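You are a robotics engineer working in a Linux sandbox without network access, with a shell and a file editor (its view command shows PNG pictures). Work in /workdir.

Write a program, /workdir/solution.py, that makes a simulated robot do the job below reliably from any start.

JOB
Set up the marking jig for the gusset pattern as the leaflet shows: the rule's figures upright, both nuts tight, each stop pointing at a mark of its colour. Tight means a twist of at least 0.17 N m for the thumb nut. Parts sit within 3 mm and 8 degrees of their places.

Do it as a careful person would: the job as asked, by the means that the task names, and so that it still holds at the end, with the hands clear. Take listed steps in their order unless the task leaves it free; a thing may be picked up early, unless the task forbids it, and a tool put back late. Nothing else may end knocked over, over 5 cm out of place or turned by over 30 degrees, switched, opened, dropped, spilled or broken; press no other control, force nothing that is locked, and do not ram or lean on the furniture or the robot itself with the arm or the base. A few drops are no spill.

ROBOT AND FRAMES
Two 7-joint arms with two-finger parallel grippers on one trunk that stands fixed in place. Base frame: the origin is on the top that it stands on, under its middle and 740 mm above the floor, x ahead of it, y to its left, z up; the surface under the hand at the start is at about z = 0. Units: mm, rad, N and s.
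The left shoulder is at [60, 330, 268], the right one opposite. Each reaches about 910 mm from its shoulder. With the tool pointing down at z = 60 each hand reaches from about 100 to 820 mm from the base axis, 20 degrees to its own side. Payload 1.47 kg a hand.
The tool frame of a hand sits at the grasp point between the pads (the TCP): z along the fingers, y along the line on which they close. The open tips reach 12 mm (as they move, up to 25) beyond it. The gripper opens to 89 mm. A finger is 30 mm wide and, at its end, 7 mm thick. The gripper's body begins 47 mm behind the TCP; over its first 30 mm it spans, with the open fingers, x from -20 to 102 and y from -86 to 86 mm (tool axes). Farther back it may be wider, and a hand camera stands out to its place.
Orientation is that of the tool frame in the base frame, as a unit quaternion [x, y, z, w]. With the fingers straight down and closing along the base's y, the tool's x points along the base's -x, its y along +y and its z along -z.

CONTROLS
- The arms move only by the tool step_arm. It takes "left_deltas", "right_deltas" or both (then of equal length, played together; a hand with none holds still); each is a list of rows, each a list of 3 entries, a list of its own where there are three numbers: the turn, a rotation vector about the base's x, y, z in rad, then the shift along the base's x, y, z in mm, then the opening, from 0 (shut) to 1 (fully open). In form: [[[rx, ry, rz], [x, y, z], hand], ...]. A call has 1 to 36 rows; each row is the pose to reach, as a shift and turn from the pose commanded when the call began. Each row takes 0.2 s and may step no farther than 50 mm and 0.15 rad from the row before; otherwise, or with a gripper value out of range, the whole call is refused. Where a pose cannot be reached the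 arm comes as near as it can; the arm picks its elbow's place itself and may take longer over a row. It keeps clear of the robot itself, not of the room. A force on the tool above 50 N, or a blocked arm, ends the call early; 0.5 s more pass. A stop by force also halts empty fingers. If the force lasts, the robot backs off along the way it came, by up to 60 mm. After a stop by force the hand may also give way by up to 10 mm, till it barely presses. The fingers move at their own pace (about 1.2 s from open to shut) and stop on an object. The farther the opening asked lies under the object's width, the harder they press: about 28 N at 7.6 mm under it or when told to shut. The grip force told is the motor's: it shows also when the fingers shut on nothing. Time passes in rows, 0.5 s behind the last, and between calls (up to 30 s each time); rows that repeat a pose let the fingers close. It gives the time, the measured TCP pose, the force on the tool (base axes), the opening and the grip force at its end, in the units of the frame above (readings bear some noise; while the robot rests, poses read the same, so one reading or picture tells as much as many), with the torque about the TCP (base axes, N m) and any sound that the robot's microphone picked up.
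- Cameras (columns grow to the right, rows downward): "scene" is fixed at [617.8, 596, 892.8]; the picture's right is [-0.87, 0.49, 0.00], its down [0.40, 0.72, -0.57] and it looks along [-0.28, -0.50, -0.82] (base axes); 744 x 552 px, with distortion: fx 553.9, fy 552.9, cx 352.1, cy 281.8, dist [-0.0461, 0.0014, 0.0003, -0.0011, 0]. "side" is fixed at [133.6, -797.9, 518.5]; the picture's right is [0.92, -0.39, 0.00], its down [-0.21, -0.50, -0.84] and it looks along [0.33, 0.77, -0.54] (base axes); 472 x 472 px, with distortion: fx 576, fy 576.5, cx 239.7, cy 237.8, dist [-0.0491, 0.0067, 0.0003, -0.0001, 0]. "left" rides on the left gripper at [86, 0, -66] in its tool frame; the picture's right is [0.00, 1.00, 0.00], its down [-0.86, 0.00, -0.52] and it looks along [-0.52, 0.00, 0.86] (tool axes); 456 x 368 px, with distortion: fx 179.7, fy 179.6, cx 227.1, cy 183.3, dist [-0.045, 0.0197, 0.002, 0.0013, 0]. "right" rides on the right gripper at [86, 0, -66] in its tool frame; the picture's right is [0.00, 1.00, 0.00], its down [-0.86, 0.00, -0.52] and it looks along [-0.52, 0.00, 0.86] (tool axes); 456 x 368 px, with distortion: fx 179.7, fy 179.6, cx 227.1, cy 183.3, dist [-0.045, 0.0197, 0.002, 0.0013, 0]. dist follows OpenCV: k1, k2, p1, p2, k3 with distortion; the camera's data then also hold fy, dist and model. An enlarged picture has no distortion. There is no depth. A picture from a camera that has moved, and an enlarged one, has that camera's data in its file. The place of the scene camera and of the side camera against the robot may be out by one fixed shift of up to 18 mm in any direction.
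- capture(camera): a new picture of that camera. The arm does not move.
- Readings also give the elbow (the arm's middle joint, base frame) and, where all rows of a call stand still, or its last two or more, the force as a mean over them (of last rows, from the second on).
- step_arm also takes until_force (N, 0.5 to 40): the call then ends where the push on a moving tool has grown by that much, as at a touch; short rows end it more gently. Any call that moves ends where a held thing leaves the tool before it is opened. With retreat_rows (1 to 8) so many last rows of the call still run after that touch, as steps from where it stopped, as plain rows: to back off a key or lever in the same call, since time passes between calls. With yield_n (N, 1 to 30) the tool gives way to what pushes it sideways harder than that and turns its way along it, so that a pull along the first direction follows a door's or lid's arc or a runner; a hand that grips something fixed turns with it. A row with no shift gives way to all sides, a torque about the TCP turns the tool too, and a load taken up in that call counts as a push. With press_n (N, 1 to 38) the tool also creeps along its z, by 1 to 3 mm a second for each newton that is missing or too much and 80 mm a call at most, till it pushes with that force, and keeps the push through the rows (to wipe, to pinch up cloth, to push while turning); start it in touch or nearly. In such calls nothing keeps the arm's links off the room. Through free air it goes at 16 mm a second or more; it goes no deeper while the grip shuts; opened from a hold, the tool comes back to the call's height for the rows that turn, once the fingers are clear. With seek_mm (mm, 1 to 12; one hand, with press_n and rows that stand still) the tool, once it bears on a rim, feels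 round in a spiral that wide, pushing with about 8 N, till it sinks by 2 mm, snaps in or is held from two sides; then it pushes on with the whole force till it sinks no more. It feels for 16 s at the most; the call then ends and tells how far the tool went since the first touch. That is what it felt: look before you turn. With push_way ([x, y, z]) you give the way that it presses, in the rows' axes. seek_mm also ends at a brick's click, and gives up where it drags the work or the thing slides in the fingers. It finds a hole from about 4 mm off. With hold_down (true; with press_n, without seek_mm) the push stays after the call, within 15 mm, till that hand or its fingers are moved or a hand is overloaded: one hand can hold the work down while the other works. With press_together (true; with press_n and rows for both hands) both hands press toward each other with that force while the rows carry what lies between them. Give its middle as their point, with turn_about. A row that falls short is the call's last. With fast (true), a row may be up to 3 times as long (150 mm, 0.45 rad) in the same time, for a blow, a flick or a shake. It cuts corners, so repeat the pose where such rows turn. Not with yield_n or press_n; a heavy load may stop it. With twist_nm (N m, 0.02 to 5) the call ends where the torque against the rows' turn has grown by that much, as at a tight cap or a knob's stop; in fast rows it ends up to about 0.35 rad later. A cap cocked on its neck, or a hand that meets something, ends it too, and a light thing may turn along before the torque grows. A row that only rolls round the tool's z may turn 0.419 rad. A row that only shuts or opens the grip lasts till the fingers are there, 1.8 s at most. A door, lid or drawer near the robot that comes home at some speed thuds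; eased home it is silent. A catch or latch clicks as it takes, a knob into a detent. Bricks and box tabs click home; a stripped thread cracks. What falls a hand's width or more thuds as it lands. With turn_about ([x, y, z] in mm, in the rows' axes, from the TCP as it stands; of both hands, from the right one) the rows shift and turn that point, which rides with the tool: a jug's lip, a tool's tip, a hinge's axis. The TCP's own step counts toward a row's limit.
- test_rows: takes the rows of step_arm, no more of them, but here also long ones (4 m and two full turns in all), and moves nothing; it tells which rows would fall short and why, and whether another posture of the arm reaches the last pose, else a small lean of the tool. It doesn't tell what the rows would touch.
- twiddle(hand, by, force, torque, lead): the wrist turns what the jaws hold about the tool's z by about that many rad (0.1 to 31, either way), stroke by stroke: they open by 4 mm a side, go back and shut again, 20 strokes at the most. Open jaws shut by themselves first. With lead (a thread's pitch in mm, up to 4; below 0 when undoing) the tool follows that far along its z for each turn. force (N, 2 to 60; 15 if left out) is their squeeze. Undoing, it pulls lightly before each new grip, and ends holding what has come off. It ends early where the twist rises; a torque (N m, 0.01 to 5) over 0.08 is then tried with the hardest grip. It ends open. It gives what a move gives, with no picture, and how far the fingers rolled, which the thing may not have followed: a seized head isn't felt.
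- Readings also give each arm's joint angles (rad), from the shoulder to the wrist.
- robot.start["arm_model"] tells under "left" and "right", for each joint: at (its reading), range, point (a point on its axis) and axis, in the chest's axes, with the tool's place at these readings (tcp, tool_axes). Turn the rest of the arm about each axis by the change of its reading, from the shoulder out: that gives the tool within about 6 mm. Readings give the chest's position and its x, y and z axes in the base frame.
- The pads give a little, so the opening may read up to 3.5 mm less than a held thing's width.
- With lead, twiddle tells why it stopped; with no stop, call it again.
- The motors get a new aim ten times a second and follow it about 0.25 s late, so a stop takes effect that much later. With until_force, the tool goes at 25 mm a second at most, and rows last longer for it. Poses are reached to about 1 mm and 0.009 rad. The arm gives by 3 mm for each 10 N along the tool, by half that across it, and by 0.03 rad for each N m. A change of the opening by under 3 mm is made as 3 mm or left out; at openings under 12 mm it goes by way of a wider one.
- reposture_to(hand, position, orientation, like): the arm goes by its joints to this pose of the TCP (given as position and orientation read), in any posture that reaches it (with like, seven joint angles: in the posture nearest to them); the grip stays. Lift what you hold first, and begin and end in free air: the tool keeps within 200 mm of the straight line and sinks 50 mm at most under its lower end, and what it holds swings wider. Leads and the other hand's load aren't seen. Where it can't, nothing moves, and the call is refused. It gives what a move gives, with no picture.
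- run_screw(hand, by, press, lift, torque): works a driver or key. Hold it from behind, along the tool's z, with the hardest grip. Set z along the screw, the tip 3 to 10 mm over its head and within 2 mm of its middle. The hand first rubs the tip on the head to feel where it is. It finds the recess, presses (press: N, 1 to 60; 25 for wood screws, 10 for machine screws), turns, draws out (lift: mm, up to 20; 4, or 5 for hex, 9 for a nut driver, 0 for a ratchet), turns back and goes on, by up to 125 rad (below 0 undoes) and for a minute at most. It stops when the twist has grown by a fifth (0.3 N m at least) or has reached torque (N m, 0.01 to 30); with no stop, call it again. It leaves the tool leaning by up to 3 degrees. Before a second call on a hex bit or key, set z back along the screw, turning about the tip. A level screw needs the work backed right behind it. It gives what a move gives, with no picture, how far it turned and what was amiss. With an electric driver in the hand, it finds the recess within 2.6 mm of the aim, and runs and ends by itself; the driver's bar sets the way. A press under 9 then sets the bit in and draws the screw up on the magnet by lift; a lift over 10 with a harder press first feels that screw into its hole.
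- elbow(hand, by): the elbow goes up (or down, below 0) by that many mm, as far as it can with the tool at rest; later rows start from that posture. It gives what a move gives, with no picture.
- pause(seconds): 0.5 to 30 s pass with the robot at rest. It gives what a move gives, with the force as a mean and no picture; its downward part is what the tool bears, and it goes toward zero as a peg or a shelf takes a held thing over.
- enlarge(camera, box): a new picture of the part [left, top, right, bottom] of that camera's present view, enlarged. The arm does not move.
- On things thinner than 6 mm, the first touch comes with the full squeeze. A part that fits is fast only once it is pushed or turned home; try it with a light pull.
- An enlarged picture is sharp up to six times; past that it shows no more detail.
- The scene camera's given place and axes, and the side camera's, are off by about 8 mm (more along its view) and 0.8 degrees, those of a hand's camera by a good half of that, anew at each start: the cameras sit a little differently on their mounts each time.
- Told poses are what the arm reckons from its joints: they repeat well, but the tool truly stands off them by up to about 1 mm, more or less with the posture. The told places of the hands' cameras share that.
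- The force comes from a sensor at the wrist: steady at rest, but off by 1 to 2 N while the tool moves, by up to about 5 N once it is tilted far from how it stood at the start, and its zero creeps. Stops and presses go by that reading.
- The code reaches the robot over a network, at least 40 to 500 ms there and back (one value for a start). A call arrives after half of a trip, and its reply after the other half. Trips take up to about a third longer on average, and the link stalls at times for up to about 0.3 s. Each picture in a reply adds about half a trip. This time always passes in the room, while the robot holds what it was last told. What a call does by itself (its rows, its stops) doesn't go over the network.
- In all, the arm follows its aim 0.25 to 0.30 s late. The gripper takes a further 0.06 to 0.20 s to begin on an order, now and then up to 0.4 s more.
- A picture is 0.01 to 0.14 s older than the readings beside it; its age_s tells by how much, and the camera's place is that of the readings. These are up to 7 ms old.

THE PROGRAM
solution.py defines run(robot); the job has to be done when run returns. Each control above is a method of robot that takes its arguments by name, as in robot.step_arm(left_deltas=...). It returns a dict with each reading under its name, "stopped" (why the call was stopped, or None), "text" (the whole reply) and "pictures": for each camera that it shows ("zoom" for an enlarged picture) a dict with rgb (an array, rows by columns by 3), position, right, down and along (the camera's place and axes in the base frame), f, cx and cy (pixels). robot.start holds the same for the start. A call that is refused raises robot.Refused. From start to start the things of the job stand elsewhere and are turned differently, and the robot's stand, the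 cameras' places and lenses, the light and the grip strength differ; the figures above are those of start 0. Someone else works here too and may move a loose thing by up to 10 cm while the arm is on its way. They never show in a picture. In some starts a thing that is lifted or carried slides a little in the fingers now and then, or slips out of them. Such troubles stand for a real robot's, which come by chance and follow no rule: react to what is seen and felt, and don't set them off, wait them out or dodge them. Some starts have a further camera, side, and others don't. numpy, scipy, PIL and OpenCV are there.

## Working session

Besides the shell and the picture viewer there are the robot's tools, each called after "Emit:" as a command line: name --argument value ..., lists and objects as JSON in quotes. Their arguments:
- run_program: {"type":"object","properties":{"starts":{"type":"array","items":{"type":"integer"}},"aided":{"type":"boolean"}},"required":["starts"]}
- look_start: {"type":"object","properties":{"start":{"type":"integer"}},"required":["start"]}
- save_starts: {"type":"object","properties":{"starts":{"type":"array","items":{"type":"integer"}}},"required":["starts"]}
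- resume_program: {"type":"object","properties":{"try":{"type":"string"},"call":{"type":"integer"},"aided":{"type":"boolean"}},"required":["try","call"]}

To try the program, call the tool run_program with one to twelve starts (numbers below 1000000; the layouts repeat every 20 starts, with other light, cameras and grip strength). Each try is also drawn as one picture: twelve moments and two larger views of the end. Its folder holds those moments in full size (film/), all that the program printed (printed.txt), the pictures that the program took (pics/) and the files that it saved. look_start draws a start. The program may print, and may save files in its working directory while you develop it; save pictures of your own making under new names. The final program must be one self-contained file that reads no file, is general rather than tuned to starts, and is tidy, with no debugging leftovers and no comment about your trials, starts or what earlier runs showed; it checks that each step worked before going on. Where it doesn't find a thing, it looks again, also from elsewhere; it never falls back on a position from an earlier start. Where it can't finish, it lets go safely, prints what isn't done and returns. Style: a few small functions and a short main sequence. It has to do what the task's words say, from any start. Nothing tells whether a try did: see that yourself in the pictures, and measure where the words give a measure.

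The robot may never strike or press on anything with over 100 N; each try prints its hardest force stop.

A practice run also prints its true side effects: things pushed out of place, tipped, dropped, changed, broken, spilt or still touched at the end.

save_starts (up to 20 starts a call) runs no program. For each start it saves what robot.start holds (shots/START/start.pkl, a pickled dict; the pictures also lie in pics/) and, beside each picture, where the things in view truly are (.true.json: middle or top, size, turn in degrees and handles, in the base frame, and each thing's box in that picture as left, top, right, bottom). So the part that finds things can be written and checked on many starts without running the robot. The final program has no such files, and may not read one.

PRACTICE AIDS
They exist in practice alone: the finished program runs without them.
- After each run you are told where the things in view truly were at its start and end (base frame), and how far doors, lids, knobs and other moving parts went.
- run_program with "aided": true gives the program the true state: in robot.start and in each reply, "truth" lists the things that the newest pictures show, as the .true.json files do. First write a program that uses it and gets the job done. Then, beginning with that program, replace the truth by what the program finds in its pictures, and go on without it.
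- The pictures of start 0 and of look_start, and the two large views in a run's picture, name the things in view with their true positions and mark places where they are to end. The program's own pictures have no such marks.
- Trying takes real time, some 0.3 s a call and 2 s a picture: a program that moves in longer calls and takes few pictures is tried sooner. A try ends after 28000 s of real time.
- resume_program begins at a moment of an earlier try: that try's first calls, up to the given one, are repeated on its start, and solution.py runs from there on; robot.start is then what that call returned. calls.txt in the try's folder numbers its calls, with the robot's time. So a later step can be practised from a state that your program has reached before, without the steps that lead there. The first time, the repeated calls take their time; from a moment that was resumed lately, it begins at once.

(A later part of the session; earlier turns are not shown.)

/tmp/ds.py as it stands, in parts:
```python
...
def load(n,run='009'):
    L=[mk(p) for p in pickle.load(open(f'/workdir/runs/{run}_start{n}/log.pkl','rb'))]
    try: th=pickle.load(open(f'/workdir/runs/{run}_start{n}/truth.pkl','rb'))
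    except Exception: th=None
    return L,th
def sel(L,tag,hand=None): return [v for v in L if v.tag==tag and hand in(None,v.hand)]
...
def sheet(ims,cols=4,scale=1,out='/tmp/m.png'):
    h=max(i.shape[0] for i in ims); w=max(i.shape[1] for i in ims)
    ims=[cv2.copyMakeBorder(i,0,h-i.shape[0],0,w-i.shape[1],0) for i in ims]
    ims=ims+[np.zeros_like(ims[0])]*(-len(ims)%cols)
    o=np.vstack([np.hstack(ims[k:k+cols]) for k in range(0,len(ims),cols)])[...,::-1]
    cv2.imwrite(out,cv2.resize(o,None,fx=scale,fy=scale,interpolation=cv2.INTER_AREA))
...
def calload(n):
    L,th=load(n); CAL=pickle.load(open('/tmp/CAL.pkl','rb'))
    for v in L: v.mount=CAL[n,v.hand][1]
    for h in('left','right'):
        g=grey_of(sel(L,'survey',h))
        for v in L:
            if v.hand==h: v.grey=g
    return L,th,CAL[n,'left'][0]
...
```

```bash
cd /workdir; cat src/a_geom.py src/b_shapes.py
```

```text
"""Set up the gusset marking jig as its leaflet shows."""
import functools
import itertools
from dataclasses import dataclass, field

import cv2
import numpy as np
from scipy.spatial import ConvexHull
from scipy.spatial.transform import Rotation

# ---------------------------------------------------------------- poses (4 x 4, mm)

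X, Y, Z = np.eye(3)
inv = np.linalg.inv
norm = np.linalg.norm


def pose(shift=(0, 0, 0), turn=(0, 0, 0)):
    T = np.eye(4)
    T[:3, :3] = cv2.Rodrigues(np.array(turn, float))[0]
    T[:3, 3] = shift
    return T


def flat(x, y, z=0.0, yaw=0.0):
    return pose((x, y, z), (0, 0, yaw))


def frame(origin, y_axis, z_axis):
    T = pose(origin)
    T[:3, :3] = np.c_[np.cross(y_axis, z_axis), y_axis, z_axis]
    return T


def apply(T, points):
    return np.asarray(points, float) @ T[:3, :3].T + T[:3, 3]


def shifted(T, shift):
    return pose(shift) @ T


def yaw_of(T):
    return np.arctan2(T[1, 0], T[0, 0])


def turn_between(A, B):
    """Rotation vector, in base axes, that turns A into B."""
    return Rotation.from_matrix(B[:3, :3] @ A[:3, :3].T).as_rotvec()


def gap(A, B):
    """Distance (mm) and angle (degrees) between two poses."""
    return norm(A[:3, 3] - B[:3, 3]), np.degrees(norm(turn_between(A, B)))


def unit(v):
    return v / (norm(v, axis=-1, keepdims=True) + 1e-12)


# ---------------------------------------------------------------- shapes made of convex solids

class Solid:
    """A convex body: its corners, its face planes and its edges with their two faces."""

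    def __init__(self, corners):
        self.corners = np.array(corners, float)
        hull = ConvexHull(self.corners)
        self.planes = np.unique(hull.equations.round(4), axis=0)
        self.triangles = self.corners[hull.simplices]
        self.edges = []
        for i, neighbours in enumerate(hull.neighbors):
            for k, j in enumerate(neighbours):
                normals = hull.equations[[i, j], :3]
                if j > i and normals[0] @ normals[1] < 0.9999:
                    self.edges.append((*np.delete(self.triangles[i], k, 0), *normals))
        self.centre = (self.corners.min(0) + self.corners.max(0)) / 2
        self.radius = norm(self.corners - self.centre, axis=1).max()

    def distance(self, points):
        """Negative inside; outside it is never more than the true distance."""
        return (points @ self.planes[:, :3].T + self.planes[:, 3]).max(1)

    def hides(self, eye, points):
        at_eye = self.planes[:, :3] @ eye + self.planes[:, 3] + 0.2
        at_end = points @ self.planes[:, :3].T + self.planes[:, 3] + 0.2
        cross = at_eye / (at_eye - at_end + 1e-12)
        enter = np.where(at_eye > 0, np.where(at_end < 0, cross, 2), 0).max(1)
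        leave = np.where((at_eye <= 0) & (at_end > 0), cross, 1).min(1)
        return enter < leave


def box(xs, ys, zs):
    return Solid(list(itertools.product(xs, ys, zs)))


def circle(x, y, z, radius, n=24):
    a = np.arange(n) * 2 * np.pi / n
    return np.c_[x + radius * np.cos(a), y + radius * np.sin(a), np.full(n, z)]


def rectangle(x, y, z, half_x, half_y):
    return np.array([[x + i * half_x, y + j * half_y, z] for i, j in ((-1, -1), (1, -1), (1, 1), (-1, 1))])


def turned(profile, x=0, y=0, n=24):
    """A round solid from (radius, height) pairs."""
    return Solid(np.vstack([circle(x, y, z, r, n) for r, z in profile]))


def along(a, b, spacing):
    n = max(1, round(norm(b - a) / spacing))
    return a + np.outer((np.arange(n) + 0.5) / n, b - a)


class Shape:
    """Solids, and closed outlines drawn on them, sampled along their edges and over their skin."""

    def __init__(self, solids, outlines=(), spacing=1.5, downward=()):
        self.solids = solids
        self.corners = np.vstack([s.corners for s in solids])
        self.centre = (self.corners.min(0) + self.corners.max(0)) / 2
        self.radius = norm(self.corners - self.centre, axis=1).max()
        edges = [e for s in solids for e in s.edges]
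        for loops, normal in ((outlines, Z), (downward, -Z)):
            edges += [(a, b, normal, normal) for loop in loops for a, b in zip(loop, np.roll(loop, -1, 0))]
        samples = np.array([[p, unit(b - a), n0, n1] for a, b, n0, n1 in edges
                            for p in along(a, b, max(spacing, norm(b - a) / 40))])
        self.points, self.tangents, self.normals = samples[:, 0], samples[:, 1], samples[:, 2:]
        bend = (samples[:, 2] * samples[:, 3]).sum(1)
        self.sharp = (bend < 0.85) | (bend > 0.9999)

    def distance(self, points):
        return np.min([s.distance(points) for s in self.solids], 0)

    def hides(self, eye, points):
        hidden = np.zeros(len(points), bool)
        rays = unit(points - eye)
        for s in self.solids:
            near = np.flatnonzero(norm(np.cross(rays, s.centre - eye), axis=1) < s.radius)
            if len(near):
                hidden[near] |= s.hides(eye, points[near])
        return hidden

    def visible(self, eye):
        """Indices of the edge samples that show from the eye, and which of them are silhouette."""
        facing = np.einsum('nkj,nj->nk', self.normals, unit(eye - self.points)) > 0.02
        rim = facing[:, 0] != facing[:, 1]
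        seen = np.flatnonzero(rim | (facing.all(1) & self.sharp))
        seen = seen[~self.hides(eye, self.points[seen])]
        return seen, rim[seen]


# ---------------------------------------------------------------- the things of the job

INCH = 25.4


def block(x, y, half_x, half_y, bottom, top):
    return box((x - half_x, x + half_x), (y - half_y, y + half_y), (bottom, top))


def peg(y=0):
    return Solid(np.vstack([rectangle(0, y, 1, 4, 6), rectangle(0, y, -9.8, 4, 6), rectangle(0, y, -12, 2.5, 4.5)]))


def tray():
    return ([block(0, 0, 159.5, 109.5, 0, 7)] + [block(0, y, 159.5, 2, 0, 11) for y in (-107.5, 107.5)]
            + [block(x, 0, 2, 109.5, 0, 11) for x in (-157.5, 157.5)])


def line(a, b):
    return np.array([a, b], float)


def fingertip(opening):
    """How far the fingertips reach beyond the TCP."""
    return np.sqrt(55 ** 2 - (opening / 2 - 8.94) ** 2) - 29.64


@functools.cache
def hand_shape(opening, wrist=True):
    tip, half = fingertip(opening), opening / 2
    solids = []
    for s in (-1, 1):
        knuckle = ((half + 3, tip - 40), (half + 18, tip - 42), (min(half + 50, 88), tip - 66), (50, -75), (10, -47))
        solids += [box((-15.3, 15.3), (s * half, s * (half + 7)), (tip - 40, tip)),
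                   box((-8.5, 8.5), (s * (half + 1), s * (half + 13.5)), (tip - 45, tip - 8)),
                   Solid([(x, s * y, z) for x in (-14, 14) for y, z in knuckle])]
    solids.append(Solid(np.vstack([rectangle(0, 0, -47, 25, 52), rectangle(0, 0, -150, 38, 52)])))
    if wrist:
        camera = ((92, -61), (107, -84), (86, -104), (30, -128), (66, -78))
        solids += [Solid([(x, y, z) for y in (-16, 16) for x, z in camera]), block(-43, 0, 14, 18, -120, -80),
                   turned(((52, -140), (52, -190)), n=12), turned(((40, -180), (110, -215), (122, -250), (90, -295)), n=12)]
    return Shape(solids, spacing=4)


JIG = Shape([block(0, 0, 190, 72, 0, 20), turned(((9, 20), (9, 32)), 172, -45)]
            + [turned(((3, 20), (3, 34), (2, 35)), x, 23, 12) for x in (-168, 168)]
            + [turned(((2.5, 20), (2.5, 26), (1.35, 28)), x, y, 12) for x, y in ((-142, -23), (142, -35))],
            [rectangle(INCH * k, 52, 20, 4.3, 6.3) for k in range(-5, 6)]
            + [rectangle(-165, y, 20, 4.4, 6.4) for y in (-25, -55)] + [circle(172, -45, 32, 5.5)], spacing=3)
LEFT_TRAY = Shape(tray() + [block(-110, -79, 14, 14, 7, 31), block(-20, -79, 29.7, 12.8, 7, 21)]
                  + [block(x, y, 4.8, 20, 7, 21) for x in (-100, 100) for y in (-19, 59)]
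                  + [turned(((r, 7), (r, top)), x, -79, 8) for x in (70, 130) for r, top in ((7, 13), (2.6, 23))],
                  [rectangle(x, -79, 21, 6.4, 4.4) for x in (-35, -5)], spacing=3)
RIGHT_TRAY = Shape(tray() + [block(37.5, 25, 14.7, 62.5, 7, 21), block(113.7, 0, 14.7, 87.5, 7, 21)],
                   [rectangle(x, y, 21, 6.4, 4.4) for x in (37.5, 113.7) for y in (-75, -25, 25, 75)][1:], spacing=3)
LEAFLET = Shape([Solid([(x, y, z) for y in (-210, 210) for x, z in ((0, 5), (154, 270), (157, 268), (3, 0))])], spacing=5)


@dataclass(eq=False)
class Kind:
    """A loose part: its shape, its colour and the colours of its trim, and the turns about z that leave it the same."""
    name: str
    shape: Shape
    colour: str
    trim: tuple = ()
    likeness: int = 1

    def turns(self):
        return [flat(0, 0, 0, 2 * np.pi * k / self.likeness) for k in range(self.likeness)]


RULE = Kind("rule", Shape(
    [block(0, 0, 180, 15, 0, 3)],
    [circle(x, 0, 3, 3.6) for x in (-168, 168)] + [line((x, -14, 3), (x, 14, 3)) for x in (-160, -152.4)]
    + [line((INCH * k, y, 3), (INCH * k, y + 5, 3)) for k in range(-5, 6) for y in (-10, 9.5)]), "white", ("plate", "red"))
PATTERN = Kind("pattern", Shape(
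    [block(0, 0, 152.4, 29, 0, 2)],
    [circle(-142, 0, 2, 3.1), circle(142, -12, 2, 3.1), circle(-85, -4, 2, 23.2, 48), circle(108, -4, 2, 23.2, 48),
     line((0, -27, 2), (0, 18, 2))]), "cream", ("red", "gold", "blue"))
NUT = Kind("nut", Shape([turned(((11.3, 4.4), (12, 5.1), (12, 13.3), (11.3, 14))), turned(((7, 0), (7, 5)))],
                        [circle(0, 0, 14, 3.5)], downward=[circle(0, 0, 0, 3.5)]), "gold", ("cream", "white"), 24)
FENCE = Kind("fence", Shape([block(0, 0, 10.8, 27.8, 0.2, 17.8), peg(-15), peg(15)]), "dark", ("plate", "white"), 2)
STOP = Shape([block(0, 0, 7.8, 9.8, 0.2, 19.8), peg(),
              Solid([(x, y, z) for z in (4.5, 9) for x, y in ((-5.7, -9.6), (5.7, -9.6), (0, -18.8))])])
STOPS = [Kind(f"{name} stop", STOP, colour) for name, colour in (("red", "red"), ("yellow", "gold"), ("blue", "blue"))]
SQUARE = Kind("try square", Shape([box((-35, 38), (12.3, 25.5), (1, 19)), box((-38, 38), (11, 27), (0, 1.8)),
                                   box((-38, -22), (-27, 12), (0, 1.8))]), "brown", ("table", "dark", "gold"))
WEIGHT = Kind("weight", Shape([turned(((20.8, 0), (20.8, 14), (7, 18))), turned(((6.5, 17), (6.5, 27))),
                               turned(((8, 26), (9.8, 28), (9.8, 34), (8, 36)))]), "gold", ("cream", "white"), 24)
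PENCIL = Kind("pencil", Shape([turned(((3.9, 0), (3.9, 92), (0.3, 108)), n=12)]), "green", ("wood", "dark"), 24)
```

```bash
cd /workdir; cat src/c_view.py src/d_fit.py
```

```text
# ---------------------------------------------------------------- pictures

MOUNT = frame((86.3, 0, -67), unit(np.array([-0.8561, 0, -0.5168])), unit(np.array([-0.5168, 0, 0.8561])))


# Materials in light and shade, against the jig's grey: log(red / green), log(blue / green), log(brightness).
COLOURS = {
    "table": [(-0.10, 0.12, -0.35), (-0.11, 0.14, -0.8), (-0.22, 0.21, -0.4), (-0.2, 0.2, -1.1)],
    "plate": [(0, 0, 0.1), (0, 0, -0.25)],
    "white": [(0.04, 0, 0.25), (0.08, -0.05, 0.3), (0.06, -0.03, -0.1)],
    "cream": [(0.1, -0.2, 0.25), (0.11, -0.2, -0.05)],
    "wood": [(0.22, -0.29, -0.25), (0.27, -0.35, -0.8), (0.32, -0.42, -1.3), (0.2, -0.26, 0.1), (0.12, -0.14, -0.5)],
    "dark": [(0.05, 0.02, -0.75), (0.07, 0, -1.3)],
    "brown": [(0.39, -0.17, -0.3), (0.52, -0.25, -1.0)],
    "red": [(0.8, -0.05, -0.3), (1.15, -0.15, -0.9)],
    "gold": [(0.26, -0.72, -0.2), (0.29, -1.1, -0.2), (0.42, -1.0, -0.9), (0.13, -0.5, 0.35)],
    "blue": [(-0.3, 0.41, -0.2), (-0.5, 0.52, -0.9)],
    "green": [(-0.6, -0.55, -1.0), (-0.25, -0.4, -0.6)],
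}
NAMES = np.array([name for name, shades in COLOURS.items() for _ in shades])
SHADES = np.array([shade for shades in COLOURS.values() for shade in shades], 'f4') * np.float32((1, 1, 0.22))
TABLE_GREY = (0.60, 0.67, 0.76)


def told_camera(picture):
    T = pose(picture["position"])
    T[:3, :3] = Rotation.from_matrix(np.c_[picture["right"], picture["down"], picture["along"]]).as_matrix()
    return T


def fill(mask, pixels):
    cv2.fillConvexPoly(mask, cv2.convexHull((pixels.clip(-9000, 9000) * 16).astype('i4')), 1, shift=4)


class View:
    """An undistorted picture of a hand's camera, with the pose and opening of that hand."""

    def __init__(self, picture, tool, mount, opening, grey):
        self.rgb = np.ascontiguousarray(picture["rgb"])
        self.f, self.centre = picture["f"], np.array([picture["cx"], picture["cy"]])
        self.tool, self.mount, self.opening, self.grey = tool, mount, opening, grey
        self.size = np.array(self.rgb.shape[1::-1])

    def smooth(self):
        return cv2.GaussianBlur(self.rgb.astype('f4'), (0, 0), 0.8)

    def shades(self):
        """For each pixel, the nearest of the known shades."""
        light = np.log(self.smooth / np.float32(self.grey) + 0.04)
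        tint = np.dstack([light[..., 0] - light[..., 1], light[..., 2] - light[..., 1], 0.22 * light.mean(2)])
        return (2 * tint @ SHADES.T - (SHADES ** 2).sum(1)).argmax(2).astype('u1')

    def coloured(self, *names):
        return np.isin(NAMES, names).astype('f4')[self.shades]

    def silhouette(self, solids, T):
        mask = np.zeros(self.size[::-1], 'u1')
        for solid in solids:
            fill(mask, self.project(apply(T, solid.corners)))
        return mask

    @property
    def camera(self):
        return self.tool @ self.mount

    @property
    def eye(self):
        return self.camera[:3, 3]

    def pixels(self, local):
        """Pixels of points given in the camera's frame."""
        return self.centre + self.f * local[..., :2] / np.maximum(local[..., 2:], 1.0)

    def project(self, points):
        return self.pixels(apply(inv(self.camera), points))

    def rays(self, pixels):
        flat_part = (np.asarray(pixels, float) - self.centre) / self.f
        return unit(np.concatenate([flat_part, np.ones_like(flat_part[..., :1])], -1) @ self.camera[:3, :3].T)

    def on_level(self, pixels, z):
        rays = self.rays(pixels)
        return self.eye + rays * (z - self.eye[2]) / np.minimum(rays[..., 2:], -1e-3)

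    def holds(self, pixels, margin=2):
        return ((pixels >= margin) & (pixels < self.size - 1 - margin)).all(-1)


# ---------------------------------------------------------------- fitting shapes to pictures

def hidden(view, points, others):
    """Which points the hand or the other things keep from the camera."""
    covered = np.zeros(len(points), bool)
    for shape, T in [(hand_shape(round(view.opening), False), view.tool)] + [(o.shape, o.pose) for o in others]:
        back = inv(T)
        covered |= shape.hides(apply(back, view.eye), apply(back, points))
    return covered


def outline(shape, T, view, others):
    """The edge samples that show in the view: their points, weights, pixels and normals in the picture."""
    seen, rim = shape.visible(apply(inv(T), view.eye))
    points = apply(T, shape.points[seen])
    pixels = view.project(points)
    keep = np.flatnonzero(view.holds(pixels, 3))
    keep = keep[~hidden(view, points[keep], others)]
    tangents = unit(view.project(points + 0.1 * shape.tangents[seen] @ T[:3, :3].T) - pixels)
    return shape.points[seen][keep], np.where(rim, 1, 0.6)[keep], pixels[keep], tangents[keep, ::-1] * (1, -1)


def sample(image, pixels):
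    return cv2.remap(image, pixels.astype('f4'), None, cv2.INTER_LINEAR, borderMode=cv2.BORDER_REPLICATE)


def nearest_edges(view, pixels, normals, reach):
    """How far along its normal each pixel finds an edge, and how clear that edge is (0 to 1)."""
    steps = np.arange(-np.ceil(reach) - 1, np.ceil(reach) + 1.1, 0.5)
    grid = pixels[:, None] + steps[:, None] * normals[:, None]
    profile = np.mean([sample(view.smooth, grid + k * normals[:, None, ::-1] * (1, -1)) for k in (-1.5, 0, 1.5)], 0)
    slope = norm(profile[:, 2:] - profile[:, :-2], axis=2) / (profile.mean((1, 2))[:, None] + 20)
    before, here, after, steps = slope[:, :-2], slope[:, 1:-1], slope[:, 2:], steps[2:-2]
    merit = ((here >= after) & (here > before)) * np.clip(here / 0.08 - 0.15, 0, 1) * np.exp(-(steps / reach) ** 2)
    best = np.arange(len(pixels)), merit.argmax(1)
    return steps[best[1]] + ((before - after) / (before - 2 * here + after - 1e-9))[best] / 4, merit[best]


def best_slide(view, pixels, normals, reach):
    """The shift in the picture, up to the reach, that lays the outline on the most edges."""
    image = cv2.GaussianBlur(np.log(view.smooth + 20), (0, 0), max(1, reach / 16))
    steps = np.linspace(-reach, reach, 25)
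    shifts = np.array(list(itertools.product(steps, steps)))
    every = len(pixels) // 300 + 1
    grid, step = pixels[::every] + shifts[:, None], normals[::every] * max(1, reach / 16)
    slope = norm(sample(image, grid + step) - sample(image, grid - step), axis=2)
    return shifts[(np.tanh(slope / 0.25).mean(1) - 0.04 * (norm(shifts, axis=1) / reach) ** 2).argmax()]


def adjust(shape, views, model, spread, reaches, others=(), slide=0.0):
    """Parameters, expected within their spread of zero, for which the shape's edges meet the pictures' edges.

    model(parameters) gives the shape's pose and the cameras' mount. The reaches (mm) narrow the search for edges.
    """
    spread = np.asarray(spread, float)
    x = np.zeros(len(spread))
    for reach in reaches:
        T, mount = model(x * spread)
        nudged = [model((x + 0.01 * step) * spread) for step in np.eye(len(x))]
        rows = []
        for view in views:
            view.mount = view.mount if mount is None else mount
            points, weights, pixels, normals = outline(shape, T, view, others)
            if len(points) < 8:
                continue
            scale = view.f / norm(apply(T, points) - view.eye, axis=1)
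            shift = best_slide(view, pixels, normals, slide * scale.mean()) if slide else np.zeros(2)
            offsets, merits = nearest_edges(view, pixels + shift, normals, max(reach * scale.mean(), 1.5))
            moved = [view.pixels(apply(inv(view.tool @ (view.mount if m is None else m)) @ P, points)) for P, m in nudged]
            slopes = np.einsum('knj,nj->nk', np.array(moved) - pixels, normals) / 0.01
            rows.append(np.c_[slopes / scale[:, None], (offsets + normals @ shift) / scale,
                              weights * merits * 100 / max(len(points), 40)])
        if not rows:
            break
        J, misses, weights = np.vstack(rows)[:, :-2], *np.vstack(rows)[:, -2:].T
        step = np.zeros(len(x))
        for width in (slide + reach, reach / 2, reach / 3, reach / 3):
            weighed = J.T * weights / (1 + ((misses - J @ step) / width) ** 2)
            step = np.linalg.solve(weighed @ J + np.eye(len(x)), weighed @ misses - x)
        x, slide = x + step, 0.0
    return model(x * spread)


def fit(shape, T, views, spread, others=(), slide=0.0, reaches=(2.5, 1.5, 1, 0.7, 0.7), axes=None):
    """Refine a pose. The spread is what is expected of shifts (mm) and turns (degrees) along the axes."""
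    A = np.eye(4) if axes is None else axes.copy()
    A[:3, 3] = apply(T, shape.centre)

    def model(x):
        return A @ pose(x[:3], np.radians(x[3:])) @ inv(A) @ T, None
    return adjust(shape, views, model, spread, reaches, others, slide)[0]


def calibrate(jig, views):
    """The jig's pose and the camera's mount from views of the jig that one hand took from several sides."""
    def model(x):
        return jig @ flat(*x[:2], 0, np.radians(x[2])), MOUNT @ pose(x[3:6], np.radians(x[6:]))
    return adjust(JIG, views, model, (8, 8, 2, 4, 4, 4, 0.5, 0.5, 0.5), (4, 3, 2, 1.5, 1, 0.7, 0.7), slide=14)


def edge_match(shape, T, views, others=()):
    """The share of the shape's visible edges that the pictures show."""
    merits, weights = [np.zeros(1)], [np.ones(1)]
    for view in views:
        points, weight, pixels, normals = outline(shape, T, view, others)
        if len(points):
            reach = max(1.5, 0.8 * view.f / norm(apply(T, points).mean(0) - view.eye))
            merits.append(nearest_edges(view, pixels, normals, reach)[1])
            weights.append(weight)
    return np.average(np.concatenate(merits), weights=np.concatenate(weights))
```

```bash
cd /workdir; cat src/d_search.py src/e_arm.py; cat /tmp/ds.py
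```

```text
# ---------------------------------------------------------------- finding things by their colours

CELL = 2.0
PLAN = np.dstack(np.meshgrid(np.arange(60, 760, CELL), np.arange(-860, 860, CELL), 20.0, indexing="ij"))


def grey_of(views):
    """What the jig's grey looks like to this camera, told from the bench top, the bluest large surface."""
    bench = PLAN[50:230:3, 200:660:3].reshape(-1, 3)
    seen = np.vstack([sample(v.smooth, v.project(bench)[None])[0][v.holds(v.project(bench))] for v in views])
    blueness = seen[:, 2] / (seen[:, 0] + 1)
    return np.median(seen[blueness > np.percentile(blueness, 70)], 0) / TABLE_GREY


def plan_of(views, masked=()):
    """The colour names on the bench from above, each place taken from the view that sees it most steeply."""
    shades, best = np.full(PLAN.shape[:2], len(NAMES)), np.full(PLAN.shape[:2], np.inf)
    for view in views:
        blind = view.silhouette(hand_shape(round(view.opening), False).solids[:6], view.tool)
        for thing in masked:
            blind |= view.silhouette(thing.shape.solids, thing.pose)
        pixels = view.project(PLAN)
        slant = norm(PLAN[..., :2] - view.eye[:2], axis=2) / view.eye[2]
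        better = view.holds(pixels) & (slant < best)
        column, row = pixels[better].round().astype(int).T
        better[better] = clear = cv2.dilate(blind, np.ones((7, 7), 'u1'))[row, column] == 0
        shades[better], best[better] = view.shades[row[clear], column[clear]], slant[better]
    return np.append(NAMES, "")[shades]


def find_rectangle(share, half_x, half_y, yaws=np.radians(np.arange(0, 180, 2.5))):
    """The flat pose of the rectangle that covers most of the share and has least of it just outside."""
    share = cv2.resize(share.astype('f4'), None, fx=0.5, fy=0.5, interpolation=cv2.INTER_AREA)
    middle = round((np.hypot(half_x, half_y) + 20) / (2 * CELL))
    found = []
    for yaw in yaws:
        inner, outer = np.zeros((2, 2 * middle + 1, 2 * middle + 1), 'f4')
        for mask, margin in ((inner, 0), (outer, 14)):
            corners = apply(flat(0, 0, 0, yaw), rectangle(0, 0, 0, half_x + margin, half_y + margin))
            fill(mask, corners[:, 1::-1] / (2 * CELL) + middle)
        score = cv2.filter2D(share, -1, inner / inner.sum() - 0.6 * (outer - inner) / (outer - inner).sum(),
                             borderType=cv2.BORDER_CONSTANT)
        found.append((score.max(), *PLAN[::2, ::2].reshape(-1, 3)[score.argmax(), :2], yaw))
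    _, x, y, yaw = max(found)
    return flat(x + CELL / 2, y + CELL / 2, 0, yaw)


def find_blobs(share, width, least, count):
    """Up to so many places on the plan where a patch of this width is filled by the share."""
    size = round(width / CELL) | 1
    filled = cv2.GaussianBlur(cv2.blur(share.astype('f4'), (size, size)), (0, 0), 1.5)
    places = []
    while len(places) < count and filled.max() > least:
        places.append(PLAN.reshape(-1, 3)[filled.argmax()])
        filled[norm(PLAN - places[-1], axis=2) < 1.4 * width + 4] = 0
    return places


def match(kind, T, views, others=()):
    """How well the pictures bear out a pose, from 0 to 1: by the edges, and by the colour on each side of them."""
    inside, outside = [[0.0]], [[0.0]]
    for view in views:
        points, _, pixels, normals = outline(kind.shape, T, view, others)
        if len(points):
            step = normals * max(2, 1.3 * view.f / norm(apply(T, points).mean(0) - view.eye))
            probes = np.vstack([pixels + step, pixels - step])[None]
            within = sample(view.silhouette(kind.shape.solids, T), probes)[0] > 0
            own, trim = sample(view.coloured(kind.colour), probes)[0], sample(view.coloured(*kind.trim), probes)[0]
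            inside.append((own + 0.7 * trim)[within])
            outside.append(own[~within])
    colour = np.concatenate(inside).mean() * (1 - np.concatenate(outside).mean())
    return np.sqrt(colour * edge_match(kind.shape, T, views, others))


@functools.cache
def attitudes(kind):
    """Rotations that cover all distinct ways in which the kind can lie."""
    ups = [unit(np.array(u)) for u in itertools.product((-1, 0, 1), repeat=3) if any(u)]
    ups += [unit(np.array(u)) for s in itertools.product((-1, 1), (-0.41, 0.41)) for u in itertools.permutations((*s, 0))]
    if kind.likeness > 2:
        ups = [(np.sin(a), 0, np.cos(a)) for a in np.radians(np.arange(0, 181, 15))]
    found = {}
    for up, yaw in itertools.product(ups, np.radians(np.arange(0, 360, 15))):
        R = flat(0, 0, 0, yaw) @ standing_on(up)
        found.setdefault(tuple((bearing(kind, R).round(3) + 0.0).ravel()), R)
    return list(found.values())


def standing_on(up):
    """The shortest turn that brings this direction of a part to the vertical."""
    return pose(turn=Rotation.align_vectors([Z], [up])[0].as_rotvec())


def bearing(kind, T):
    """The part's axes as far as its likeness lets them be told."""
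    x = T[:3, 0]
    return np.r_[T[:3, 2], x if kind.likeness == 1 else np.outer(x, x).ravel() * 0.7 * (kind.likeness == 2)]


def guesses(kind, place, views, count):
    """The poses near the place whose silhouettes cover the kind's colour best."""
    shape = kind.shape
    cell = min(shape.radius / 15, 2.2)
    half, wander = int(shape.radius / cell) + 2, max(20, 0.8 * shape.radius)
    across = np.arange(-wander, wander, 1.7 * cell)
    centres = np.array(list(itertools.product(place[0] + across, place[1] + across, np.arange(4, 30 + wander, 1.7 * cell))))
    sides = []
    for view in views:
        ray = unit(place - view.eye)
        axes = frame(place, unit(np.cross(ray, X)), ray)[:3, :2].T
        spots = ((centres - place) @ axes.T / cell).round().astype(int)
        span = abs(spots).max()
        steps = cell * np.arange(-span - half, span + half + 1)
        pixels = view.project(place + np.dstack(np.meshgrid(steps, steps)) @ axes)
        signed = sample(2 * view.coloured(kind.colour) + view.coloured(*kind.trim) - 1, pixels) * view.holds(pixels)
        sides.append((axes, signed.astype('f4'), (spots[:, 1] + span) * (2 * span + 1) + spots[:, 0] + span))
    scored = []
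    for R in attitudes(kind):
        total = 0
        for axes, signed, spots in sides:
            mask = np.zeros((2 * half + 1, 2 * half + 1), 'f4')
            for solid in shape.solids:
                fill(mask, (solid.corners - shape.centre) @ R[:3, :3].T @ axes.T / cell + half)
            total = total + cv2.matchTemplate(signed, mask, cv2.TM_CCORR).ravel()[spots]
        scored.append((total.max(), pose(centres[total.argmax()]) @ R @ pose(-shape.centre)))
    best = []
    for _, T in sorted(scored, key=lambda entry: -entry[0]):
        if len(best) < count and all(norm(bearing(kind, T) - bearing(kind, B)) > 0.5 for B in best):
            best.append(T)
    return best


def locate(kind, place, views, others, count=12):
    """The best pose for a part of this kind near the place, and its match."""
    poses = [fit(kind.shape, T, views, (3, 3, 3, 12, 12, 12), others, reaches=(3, 2, 1.5, 1, 1, 0.7))
             for T in guesses(kind, place, views, count)]
    return max(((match(kind, T, views, others), T) for T in poses), key=lambda entry: entry[0])
# ---------------------------------------------------------------- one arm

OPEN = 88.8
DOWN = pose(turn=(0, np.pi, 0))


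def pointing_down(x, y, z, yaw=0.0):
    return flat(x, y, z, yaw) @ DOWN


class Chain:
    """Kinematics of one arm."""

    def __init__(self, start, side):
        model = start["arm_model"][side]
        chest = pose(start["chest position"])
        self.at, self.range = np.array(model["at"]), np.array(model["range"])
        self.points, self.axes = apply(chest, model["point"]), unit(np.array(model["axis"]))
        self.tool = chest @ frame(model["tcp"], *unit(np.array(model["tool_axes"][1:])))
        self.shoulder, self.sense = self.points[0], np.sign(self.axes[0, 2])

    def forward(self, q):
        """The tool's pose, and a point and the direction of each joint's axis."""
        T, points, axes = np.eye(4), [], []
        for point, axis, angle in zip(self.points, self.axes, q - self.at):
            points.append(T[:3, :3] @ point + T[:3, 3])
            axes.append(T[:3, :3] @ axis)
            joint = pose(turn=axis * angle)
            joint[:3, 3] = point - joint[:3, :3] @ point
            T = T @ joint
        return T @ self.tool, np.array(points), np.array(axes)

    def follow(self, q, goal, steps=30):
        """Joints near q, elbow up, that reach the goal (the last joint unbounded), and how far they miss."""
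        for _ in range(steps):
            T, points, axes = self.forward(q)
            miss = np.r_[(goal[:3, 3] - T[:3, 3]) / 300, turn_between(T, goal)]
            J = np.vstack([np.cross(axes, T[:3, 3] - points).T / 300, axes.T])
            back = J.T @ inv(J @ J.T + 1e-3 * np.eye(6))
            upright = -np.array([0, 0, 0.5, 0, 0.1, 0, 0]) * q
            step = back @ miss + (np.eye(7) - inv(J.T @ J + 1e-6 * np.eye(7)) @ J.T @ J) @ upright
            q = q + step * min(1, 0.5 / (abs(step).max() + 1e-9))
            q[:6] = np.clip(q[:6], self.range[:6, 0] + 0.1, self.range[:6, 1] - 0.1)
            if abs(step).max() < 3e-3:
                break
        return q, norm(miss)

    def solve(self, goal):
        """Elbow-up joints for the goal, or None if it is out of reach."""
        wrist = apply(goal, (0, 0, -250)) - self.shoulder
        if not 180 < norm(wrist) < 700:
            return None
        q = np.array([self.sense * np.arctan2(wrist[1], wrist[0]), 0.1, 0, 1.8, 0, 1.2, 0])
        start = self.forward(q)[0]
        q[6] = self.sense * twist_between(start, goal)
        q, miss = self.follow(q, goal)
        q[6] = (q[6] + np.pi) % (2 * np.pi) - np.pi
        return q if miss < 0.01 else None


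def twist_between(A, B):
    """The part of the turn from A to B that is a roll about the tool's z."""
    x, y, z, w = Rotation.from_matrix(A[:3, :3].T @ B[:3, :3]).as_quat(canonical=True)
    return 2 * np.arctan2(z, w)


def between(A, B, twist, part):
    """The pose part of the way from A to B, with this much roll in all."""
    swing = turn_between(A @ flat(0, 0, 0, twist), B)
    T = pose(turn=swing * part) @ A @ flat(0, 0, 0, twist * part)
    T[:3, 3] = A[:3, 3] + part * (B[:3, 3] - A[:3, 3])
    return T


class Arm:
    """Moves one hand to poses in the base frame and takes its pictures."""

    def __init__(self, robot, side):
        self.robot, self.side = robot, side
        self.chain = Chain(robot.start, side)
        self.mount = MOUNT
        self.lens = robot.start["pictures"][side]
        self.reply = robot.start
        self.pose = self.measured()
        self.asked = OPEN
        self.camera_offset = (told_camera(self.lens) @ inv(MOUNT))[:3, 3] - self.pose[:3, 3]

    def reading(self, name):
        return np.array(self.reply[f"{self.side}_{name}"])

    @property
    def opening(self):
        return float(self.reading("width"))

    def measured(self):
        return pose(self.reading("position"), Rotation.from_quat(self.reading("orientation")).as_rotvec())

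    def settle(self):
        self.reply = self.robot.pause(seconds=0.5)
        self.pose = self.measured()

    def play(self, poses, **options):
        """Go through the poses, one a row. False if the call was stopped or fell short."""
        for first in range(0, len(poses), 36):
            batch = poses[first:first + 36]
            rows = [[turn_between(self.pose, T).tolist(), (T[:3, 3] - self.pose[:3, 3]).tolist(), self.asked / OPEN]
                    for T in batch]
            self.reply = self.robot.step_arm(**{f"{self.side}_deltas": rows}, **options)
            self.pose = batch[-1]
            distance, angle = gap(self.pose, self.measured())
            if self.reply["stopped"] or distance > 4 or angle > 2:
                self.settle()
                return False
        return True

    def twist_to(self, goal):
        """The roll that leads to the goal without running the wrist against its stop."""
        twist = twist_between(self.pose, goal)
        q = self.reading("joint angles")
        for part in (0.25, 0.5, 0.75, 1):
            q = self.chain.follow(q, between(self.pose, goal, twist, part), 8)[0]
        return twist - self.chain.sense * 2 * np.pi * round(q[6] / (2 * np.pi))

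    def move(self, goal, stride=48.0, twist=None, **options):
        """Go straight to the goal, at most a stride a row."""
        distance, angle = gap(self.pose, goal)
        if twist is None:
            twist = self.twist_to(goal) if angle > 20 or distance > 100 else twist_between(self.pose, goal)
        swing = norm(turn_between(self.pose @ flat(0, 0, 0, twist), goal))
        n = int(np.ceil(max(distance / stride, (abs(twist) + swing) / 0.145, 1)))
        return self.play([between(self.pose, goal, twist, k / n) for k in range(1, n + 1)], **options)

    def grip(self, opening):
        self.asked = float(np.clip(opening, 0, OPEN))
        self.play([self.pose])

    def picture(self, box):
        picture = self.robot.enlarge(camera=self.side, box=[float(b) for b in box])["pictures"]["zoom"]
        self.pose = shifted(told_camera(picture) @ inv(MOUNT), -self.camera_offset)
        return View(picture, self.pose, self.mount, self.opening)

    def zoom(self, point, radius):
        """An enlarged picture of what lies within the radius of a point."""
        local = apply(inv(self.pose @ self.mount), point)
        size = np.array(self.lens["rgb"].shape[1::-1])
        half = size * np.clip(self.lens["f"] * radius * norm(local) / local[2] ** 2 / size[1], 1 / 12, 0.45)
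        middle = np.clip((self.lens["cx"], self.lens["cy"]) + self.lens["f"] * local[:2] / local[2], half, size - half)
        return self.picture([*(middle - half), *(middle + half)])
import sys,pickle,os,time
for f in sorted(os.listdir('/workdir/src')):
    if f.endswith('.py') and f[0]<'z' and not f.startswith('y_'): exec(compile(open('/workdir/src/'+f).read(),'/workdir/src/'+f,'exec'))
NS=[0,2,3,4,5,6,7,8,10,11,14,18]
R=np.radians
def mk(p):
    v=View(dict(rgb=p['rgb'],f=p['f'],cx=p['cx'],cy=p['cy']),p['tool'],p['mount'],p['opening'],p.get('grey')); v.tag,v.hand=p['tag'],p['hand']; return v
def load(n,run='009'):
    L=[mk(p) for p in pickle.load(open(f'/workdir/runs/{run}_start{n}/log.pkl','rb'))]
    try: th=pickle.load(open(f'/workdir/runs/{run}_start{n}/truth.pkl','rb'))
    except Exception: th=None
    return L,th
def sel(L,tag,hand=None): return [v for v in L if v.tag==tag and hand in(None,v.hand)]
def tpose(th,name):
    t=[t for t in th if name in t['name']][0]; return flat(*t['centre'][:2],0,R(t['yaw']))
def sheet(ims,cols=4,scale=1,out='/tmp/m.png'):
    h=max(i.shape[0] for i in ims); w=max(i.shape[1] for i in ims)
    ims=[cv2.copyMakeBorder(i,0,h-i.shape[0],0,w-i.shape[1],0) for i in ims]
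    ims=ims+[np.zeros_like(ims[0])]*(-len(ims)%cols)
    o=np.vstack([np.hstack(ims[k:k+cols]) for k in range(0,len(ims),cols)])[...,::-1]
    cv2.imwrite(out,cv2.resize(o,None,fx=scale,fy=scale,interpolation=cv2.INTER_AREA))
def draw(v,items,text='',im=None):
    im=v.rgb.copy() if im is None else im
    for sh,T in items:
        idx,_=sh.visible(apply(inv(T),v.eye))
        for u in v.project(apply(T,sh.points[idx])).clip(-9,999): cv2.circle(im,tuple(np.round(u).astype(int).tolist()),1,(0,255,255),-1)
    cv2.putText(im,text,(4,18),0,0.6,(255,255,0),2)
    return im
def calload(n):
    L,th=load(n); CAL=pickle.load(open('/tmp/CAL.pkl','rb'))
    for v in L: v.mount=CAL[n,v.hand][1]
    for h in('left','right'):
        g=grey_of(sel(L,'survey',h))
        for v in L:
            if v.hand==h: v.grey=g
    return L,th,CAL[n,'left'][0]
def ortho(v,F,xs,ys,z,S):
    U,V=np.meshgrid(np.arange(xs[0],xs[1],1/S),np.arange(ys[1],ys[0],-1/S)); px=v.project(apply(F,np.dstack([U,V,np.full_like(U,z)]))).astype('f4')
    return cv2.remap(v.rgb,px[...,0],px[...,1],cv2.INTER_CUBIC)
def grid(im,xs,ys,S,st=20):
    im=im.copy()
    for k in range(-400,401,st):
        c=(255,0,0) if k%100==0 else (0,255,255)
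        for m in range(-400,401,st):
            cv2.circle(im,(int((k-xs[0])*S),int((ys[1]-m)*S)),2 if k%100==0 and m%100==0 else 1,(255,0,0) if k%100==0 or m%100==0 else (0,255,255),-1)
    return im
from scipy.spatial import cKDTree
class O:
    def __init__(s,shape,pose): s.shape,s.pose=shape,pose
def shapefit(make,g,keys,items,spread,reaches=(3,2,1.5,1,1,.7,.7),gs=1.5):
    for r in reaches:
        sh=make(g); tree=cKDTree(sh.points); dP=[]
        for k in keys:
            s2=make({**g,k:g[k]+.01}); j=cKDTree(np.c_[s2.points,abs(s2.tangents)]).query(np.c_[sh.points,abs(sh.tangents)])[1]
            d=(s2.points[j]-sh.points)/.01; d[norm(d,axis=1)>3]=0; dP.append(d)
        H=np.eye(len(keys))/gs**2; b=np.zeros(len(keys))
        for it in items:
            it[0]=T=fit(sh,it[0],it[1],spread,it[2],reaches=(r,r)); rows=[]
            A=np.eye(4); A[:3,3]=apply(T,sh.centre)
            for v in it[1]:
                P,w,px,n=outline(sh,T,v,it[2])
                if len(P)<8: continue
                sc=v.f/norm(apply(T,P)-v.eye,axis=1); off,m=nearest_edges(v,px,n,max(1.5,r*sc.mean())); idx=tree.query(P)[1]
                cols=[apply(T,P+.01*d[idx]) for d in dP]+[apply(A@pose(e[:3],R(e[3:]))@inv(A)@T,P) for e in np.diag(spread)*.01]
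                Jm=np.array([((v.project(c)-px)*n).sum(1)/.01/sc for c in cols]).T
                rows.append(np.c_[Jm,off/sc,w*m/(1+(off/sc/(r/3))**2)])
            M=np.vstack(rows); Jm,e,w=M[:,:-2],M[:,-2],M[:,-1]; Hh=(Jm.T*w)@Jm; bb=(Jm.T*w)@e; k=len(keys)
            K=Hh[:k,k:]@inv(Hh[k:,k:]+np.eye(6)); H+=Hh[:k,:k]-K@Hh[k:,:k]; b+=bb[:k]-K@bb[k:]
        for k,d in zip(keys,np.linalg.solve(H,b)): g[k]+=d
    print({k:round(float(g[k]),2) for k in keys},np.round([edge_match(sh,it[0],it[1],it[2]) for it in items],2))
    return make(g)
```

```bash
cd /workdir; cat /tmp/t7.py; cat dev_tail.py; ls /tmp/*.py /tmp/*.pkl; ls runs; ls start0/pics; python3 -c "
import json;print(json.dumps(json.load(open('shots/0/pics/000_scene.true.json')))[:3500])"
```

```text
exec(open('/tmp/ds.py').read())
PAL=dict(table=(40,60,90),plate=(150,160,160),white=(255,255,255),cream=(240,230,170),wood=(150,110,60),dark=(0,0,0),brown=(140,40,140),red=(255,0,0),gold=(255,220,0),blue=(0,120,255),green=(0,200,0))
PAL['']=(90,90,90)
def paint(names):
    im=np.zeros(names.shape+(3,),'u1')
    for k,c in PAL.items(): im[names==k]=c
    return im
if __name__=='__main__':
  ims=[]
  for n in NS:
    L,th,J=calload(n); t=time.time(); P=plan_of(sel(L,'survey')); ims.append(paint(P)[::-1,::-1].copy())
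    print(n,sel(L,'survey','left')[0].grey.round(),sel(L,'survey','right')[0].grey.round(),end='; ')
  print(time.time()-t); sheet(ims,3,.72)
import pickle
LOG=[]
def keep(v,tag,side=''):
    LOG.append(dict(rgb=v.rgb,f=v.f,cx=v.centre[0],cy=v.centre[1],tool=v.tool,mount=v.mount,opening=v.opening,tag=tag,hand=side))
def save(): pickle.dump(LOG,open('log.pkl','wb'))
def viewpose(Xp,dist,yaw,slant):
    T=pointing_down(0,0,0,np.radians(yaw)); a=np.radians(slant)
    cam=np.array(Xp)-dist*(T[:3,:3]@[-np.sin(a),0,np.cos(a)])
    T[:3,3]=cam-T[:3,:3]@MOUNT[:3,3]; return T
def go(a,T):
    q=a.chain.solve(T); ok=a.move(T)
    print(a.side,ok,T[:3,3].round(),'pred',None if q is None else q.round(2),'real',a.reading('joint angles').round(2))
/tmp/CAL.pkl
/tmp/D0.pkl
/tmp/D15.pkl
/tmp/LF.pkl
/tmp/S.pkl
/tmp/TR.pkl
/tmp/a.py
/tmp/b.py
/tmp/cal.py
/tmp/cal_left0.pkl
/tmp/common.py
/tmp/ds.py
/tmp/exp1.py
/tmp/exp2.py
/tmp/exp3.py
/tmp/exp4.py
/tmp/hand.py
/tmp/kin.py
/tmp/leaf.py
/tmp/m2.py
/tmp/m2b.py
/tmp/m3.py
/tmp/m4.py
/tmp/meas.py
/tmp/t1.py
/tmp/t2.py
/tmp/t3.py
/tmp/t4.py
/tmp/t5.py
/tmp/t6.py
/tmp/t7.py
002_start0
003_start5
004_start0
005_start0
006_start15
007_start0
008_start0
009_start0
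009_start10
009_start11
009_start14
009_start18
009_start2
009_start3
009_start4
009_start5
009_start6
009_start7
009_start8
010_start0
000_left.json
000_left.png
000_right.json
000_right.png
000_scene.json
000_scene.png
000_side.json
000_side.png
{"time_s": 0.0, "things": [{"name": "marking jig", "centre": [400.0, 20.0, 18.0], "size": [380.0, 144.0, 35.0], "yaw": -90.0, "tilt": 0, "foot_top_z": [0.0, 35.0], "box": [221, 205, 376, 382]}, {"name": "gusset pattern", "centre": [425.0, 448.0, 22.0], "size": [305.0, 58.0, 2.0], "yaw": -9.0, "tilt": 0, "foot_top_z": [21.0, 23.0], "box": [302, 436, 498, 545]}, {"name": "inch rule", "centre": [414.0, 371.0, 23.0], "size": [360.0, 30.0, 3.0], "yaw": -9.0, "tilt": 0, "foot_top_z": [21.0, 24.0], "box": [272, 395, 485, 491]}, {"name": "end fence", "centre": [385.0, 315.0, 24.0], "size": [22.0, 56.0, 30.0], "yaw": -99.0, "tilt": 0, "foot_top_z": [9.0, 39.0], "box": [362, 389, 398, 416]}, {"name": "short pencil", "centre": [296.0, 328.0, 61.0], "size": [8.0, 8.0, 108.0], "yaw": -99.0, "tilt": 0, "foot_top_z": [7.0, 115.0], "box": [426, 362, 436, 387]}, {"name": "try square", "centre": [253.0, -263.0, 17.0], "size": [76.0, 54.0, 19.0], "yaw": -127.0, "tilt": 0, "foot_top_z": [7.0, 26.0], "box": [282, 151, 296, 182]}, {"name": "brass weight", "centre": [250.0, -348.0, 25.0], "size": [42.0, 42.0, 36.0], "yaw": -103.0, "tilt": 0, "foot_top_z": [7.0, 43.0], "box": [272, 133, 291, 153]}, {"name": "brass weight", "centre": [347.0, -285.0, 25.0], "size": [42.0, 42.0, 36.0], "yaw": -66.0, "tilt": 0, "foot_top_z": [7.0, 43.0], "box": [244, 164, 265, 185]}, {"name": "red notch stop", "centre": [413.0, -289.0, 25.0], "size": [16.0, 29.0, 32.0], "yaw": -93.0, "tilt": 0, "foot_top_z": [9.0, 41.0], "box": [216, 173, 231, 187]}, {"name": "yellow notch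 stop", "centre": [519.0, -257.0, 23.0], "size": [16.0, 29.0, 32.0], "yaw": -72.0, "tilt": 0, "foot_top_z": [7.0, 39.0], "box": [175, 202, 190, 217]}, {"name": "red notch stop", "centre": [514.0, -400.0, 21.0], "size": [16.0, 29.0, 32.0], "yaw": 177.0, "tilt": 42, "foot_top_z": [3.0, 38.0], "box": [159, 159, 171, 175]}, {"name": "blue notch stop", "centre": [416.0, -239.0, 25.0], "size": [16.0, 29.0, 32.0], "yaw": -93.0, "tilt": 0, "foot_top_z": [9.0, 41.0], "box": [224, 188, 239, 202]}, {"name": "red notch stop", "centre": [489.0, -293.0, 25.0], "size": [16.0, 29.0, 32.0], "yaw": -93.0, "tilt": 0, "foot_top_z": [9.0, 41.0], "box": [183, 185, 198, 199]}, {"name": "yellow notch stop", "centre": [441.0, -369.0, 15.0], "size": [16.0, 29.0, 32.0], "yaw": 145.0, "tilt": 90, "foot_top_z": [7.0, 23.0], "box": [193, 160, 209, 172]}, {"name": "blue notch stop", "centre": [524.0, -343.0, 23.0], "size": [16.0, 29.0, 32.0], "yaw": 143.0, "tilt": 0, "foot_top_z": [7.0, 39.0], "box": [162, 175, 175, 190]}, {"name": "thumb nut", "centre": [474.0, 301.0, 20.0], "size": [24.0, 24.0, 14.0], "yaw": -99.0, "tilt": 0, "foot_top_z": [13.0, 27.0], "box": [321, 415, 336, 431]}]}
```

View /workdir/start0/pics/000_scene.png

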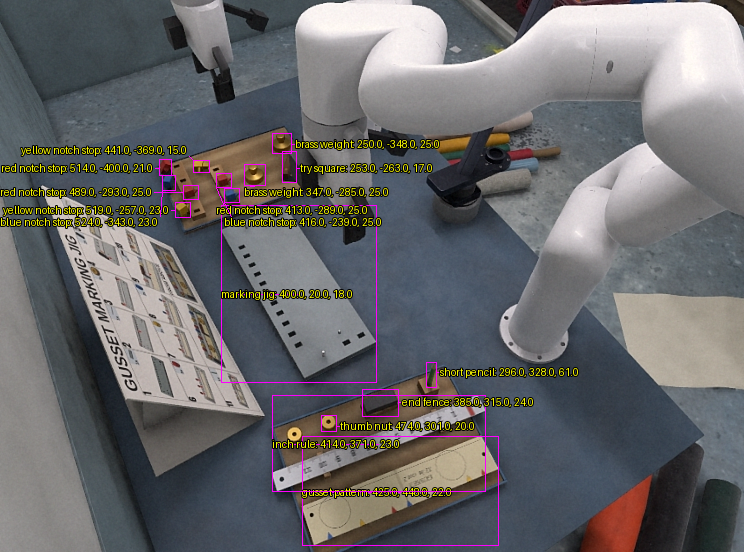

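```bash
cd /workdir; cat > /tmp/a1.py <<'E'
exec(open('/tmp/ds.py').read())
L,th,J=calload(2)
print([(v.tag,v.hand,tuple(v.size)) for v in L][:70])
ims=[]
for n in (2,3,5):
    L,th,J=calload(n)
    ims+= [v.rgb for v in sel(L,'tray','right')[:2]]+[v.rgb for v in sel(L,'tray','left')[:1]]
sheet(ims,3,0.8)
E
python3 /tmp/a1.py | cut -c1-1500
```

```text
[('survey', 'left', (np.int64(456), np.int64(373))), ('survey', 'left', (np.int64(456), np.int64(373))), ('survey', 'left', (np.int64(456), np.int64(373))), ('survey', 'left', (np.int64(456), np.int64(373))), ('survey', 'right', (np.int64(456), np.int64(373))), ('survey', 'right', (np.int64(456), np.int64(373))), ('survey', 'right', (np.int64(456), np.int64(373))), ('survey', 'right', (np.int64(456), np.int64(373))), ('jig', 'left', (np.int64(456), np.int64(373))), ('jig', 'left', (np.int64(456), np.int64(373))), ('jig', 'left', (np.int64(456), np.int64(373))), ('jig', 'left', (np.int64(456), np.int64(373))), ('tray', 'left', (np.int64(456), np.int64(373))), ('end fence', 'left', (np.int64(456), np.int64(373))), ('short pencil', 'left', (np.int64(456), np.int64(373))), ('thumb nut', 'left', (np.int64(456), np.int64(373))), ('peg', 'left', (np.int64(456), np.int64(373))), ('peg', 'left', (np.int64(456), np.int64(373))), ('tray', 'left', (np.int64(456), np.int64(373))), ('end fence', 'left', (np.int64(456), np.int64(373))), ('short pencil', 'left', (np.int64(456), np.int64(373))), ('thumb nut', 'left', (np.int64(456), np.int64(373))), ('peg', 'left', (np.int64(456), np.int64(373))), ('peg', 'left', (np.int64(456), np.int64(373))), ('tray', 'left', (np.int64(456), np.int64(373))), ('end fence', 'left', (np.int64(456), np.int64(373))), ('short pencil', 'left', (np.int64(456), np.int64(373))), ('thumb nut', 'left', (np.int64(456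), np.int64(373))), ('peg', 'left', (np.int64(456), n
```

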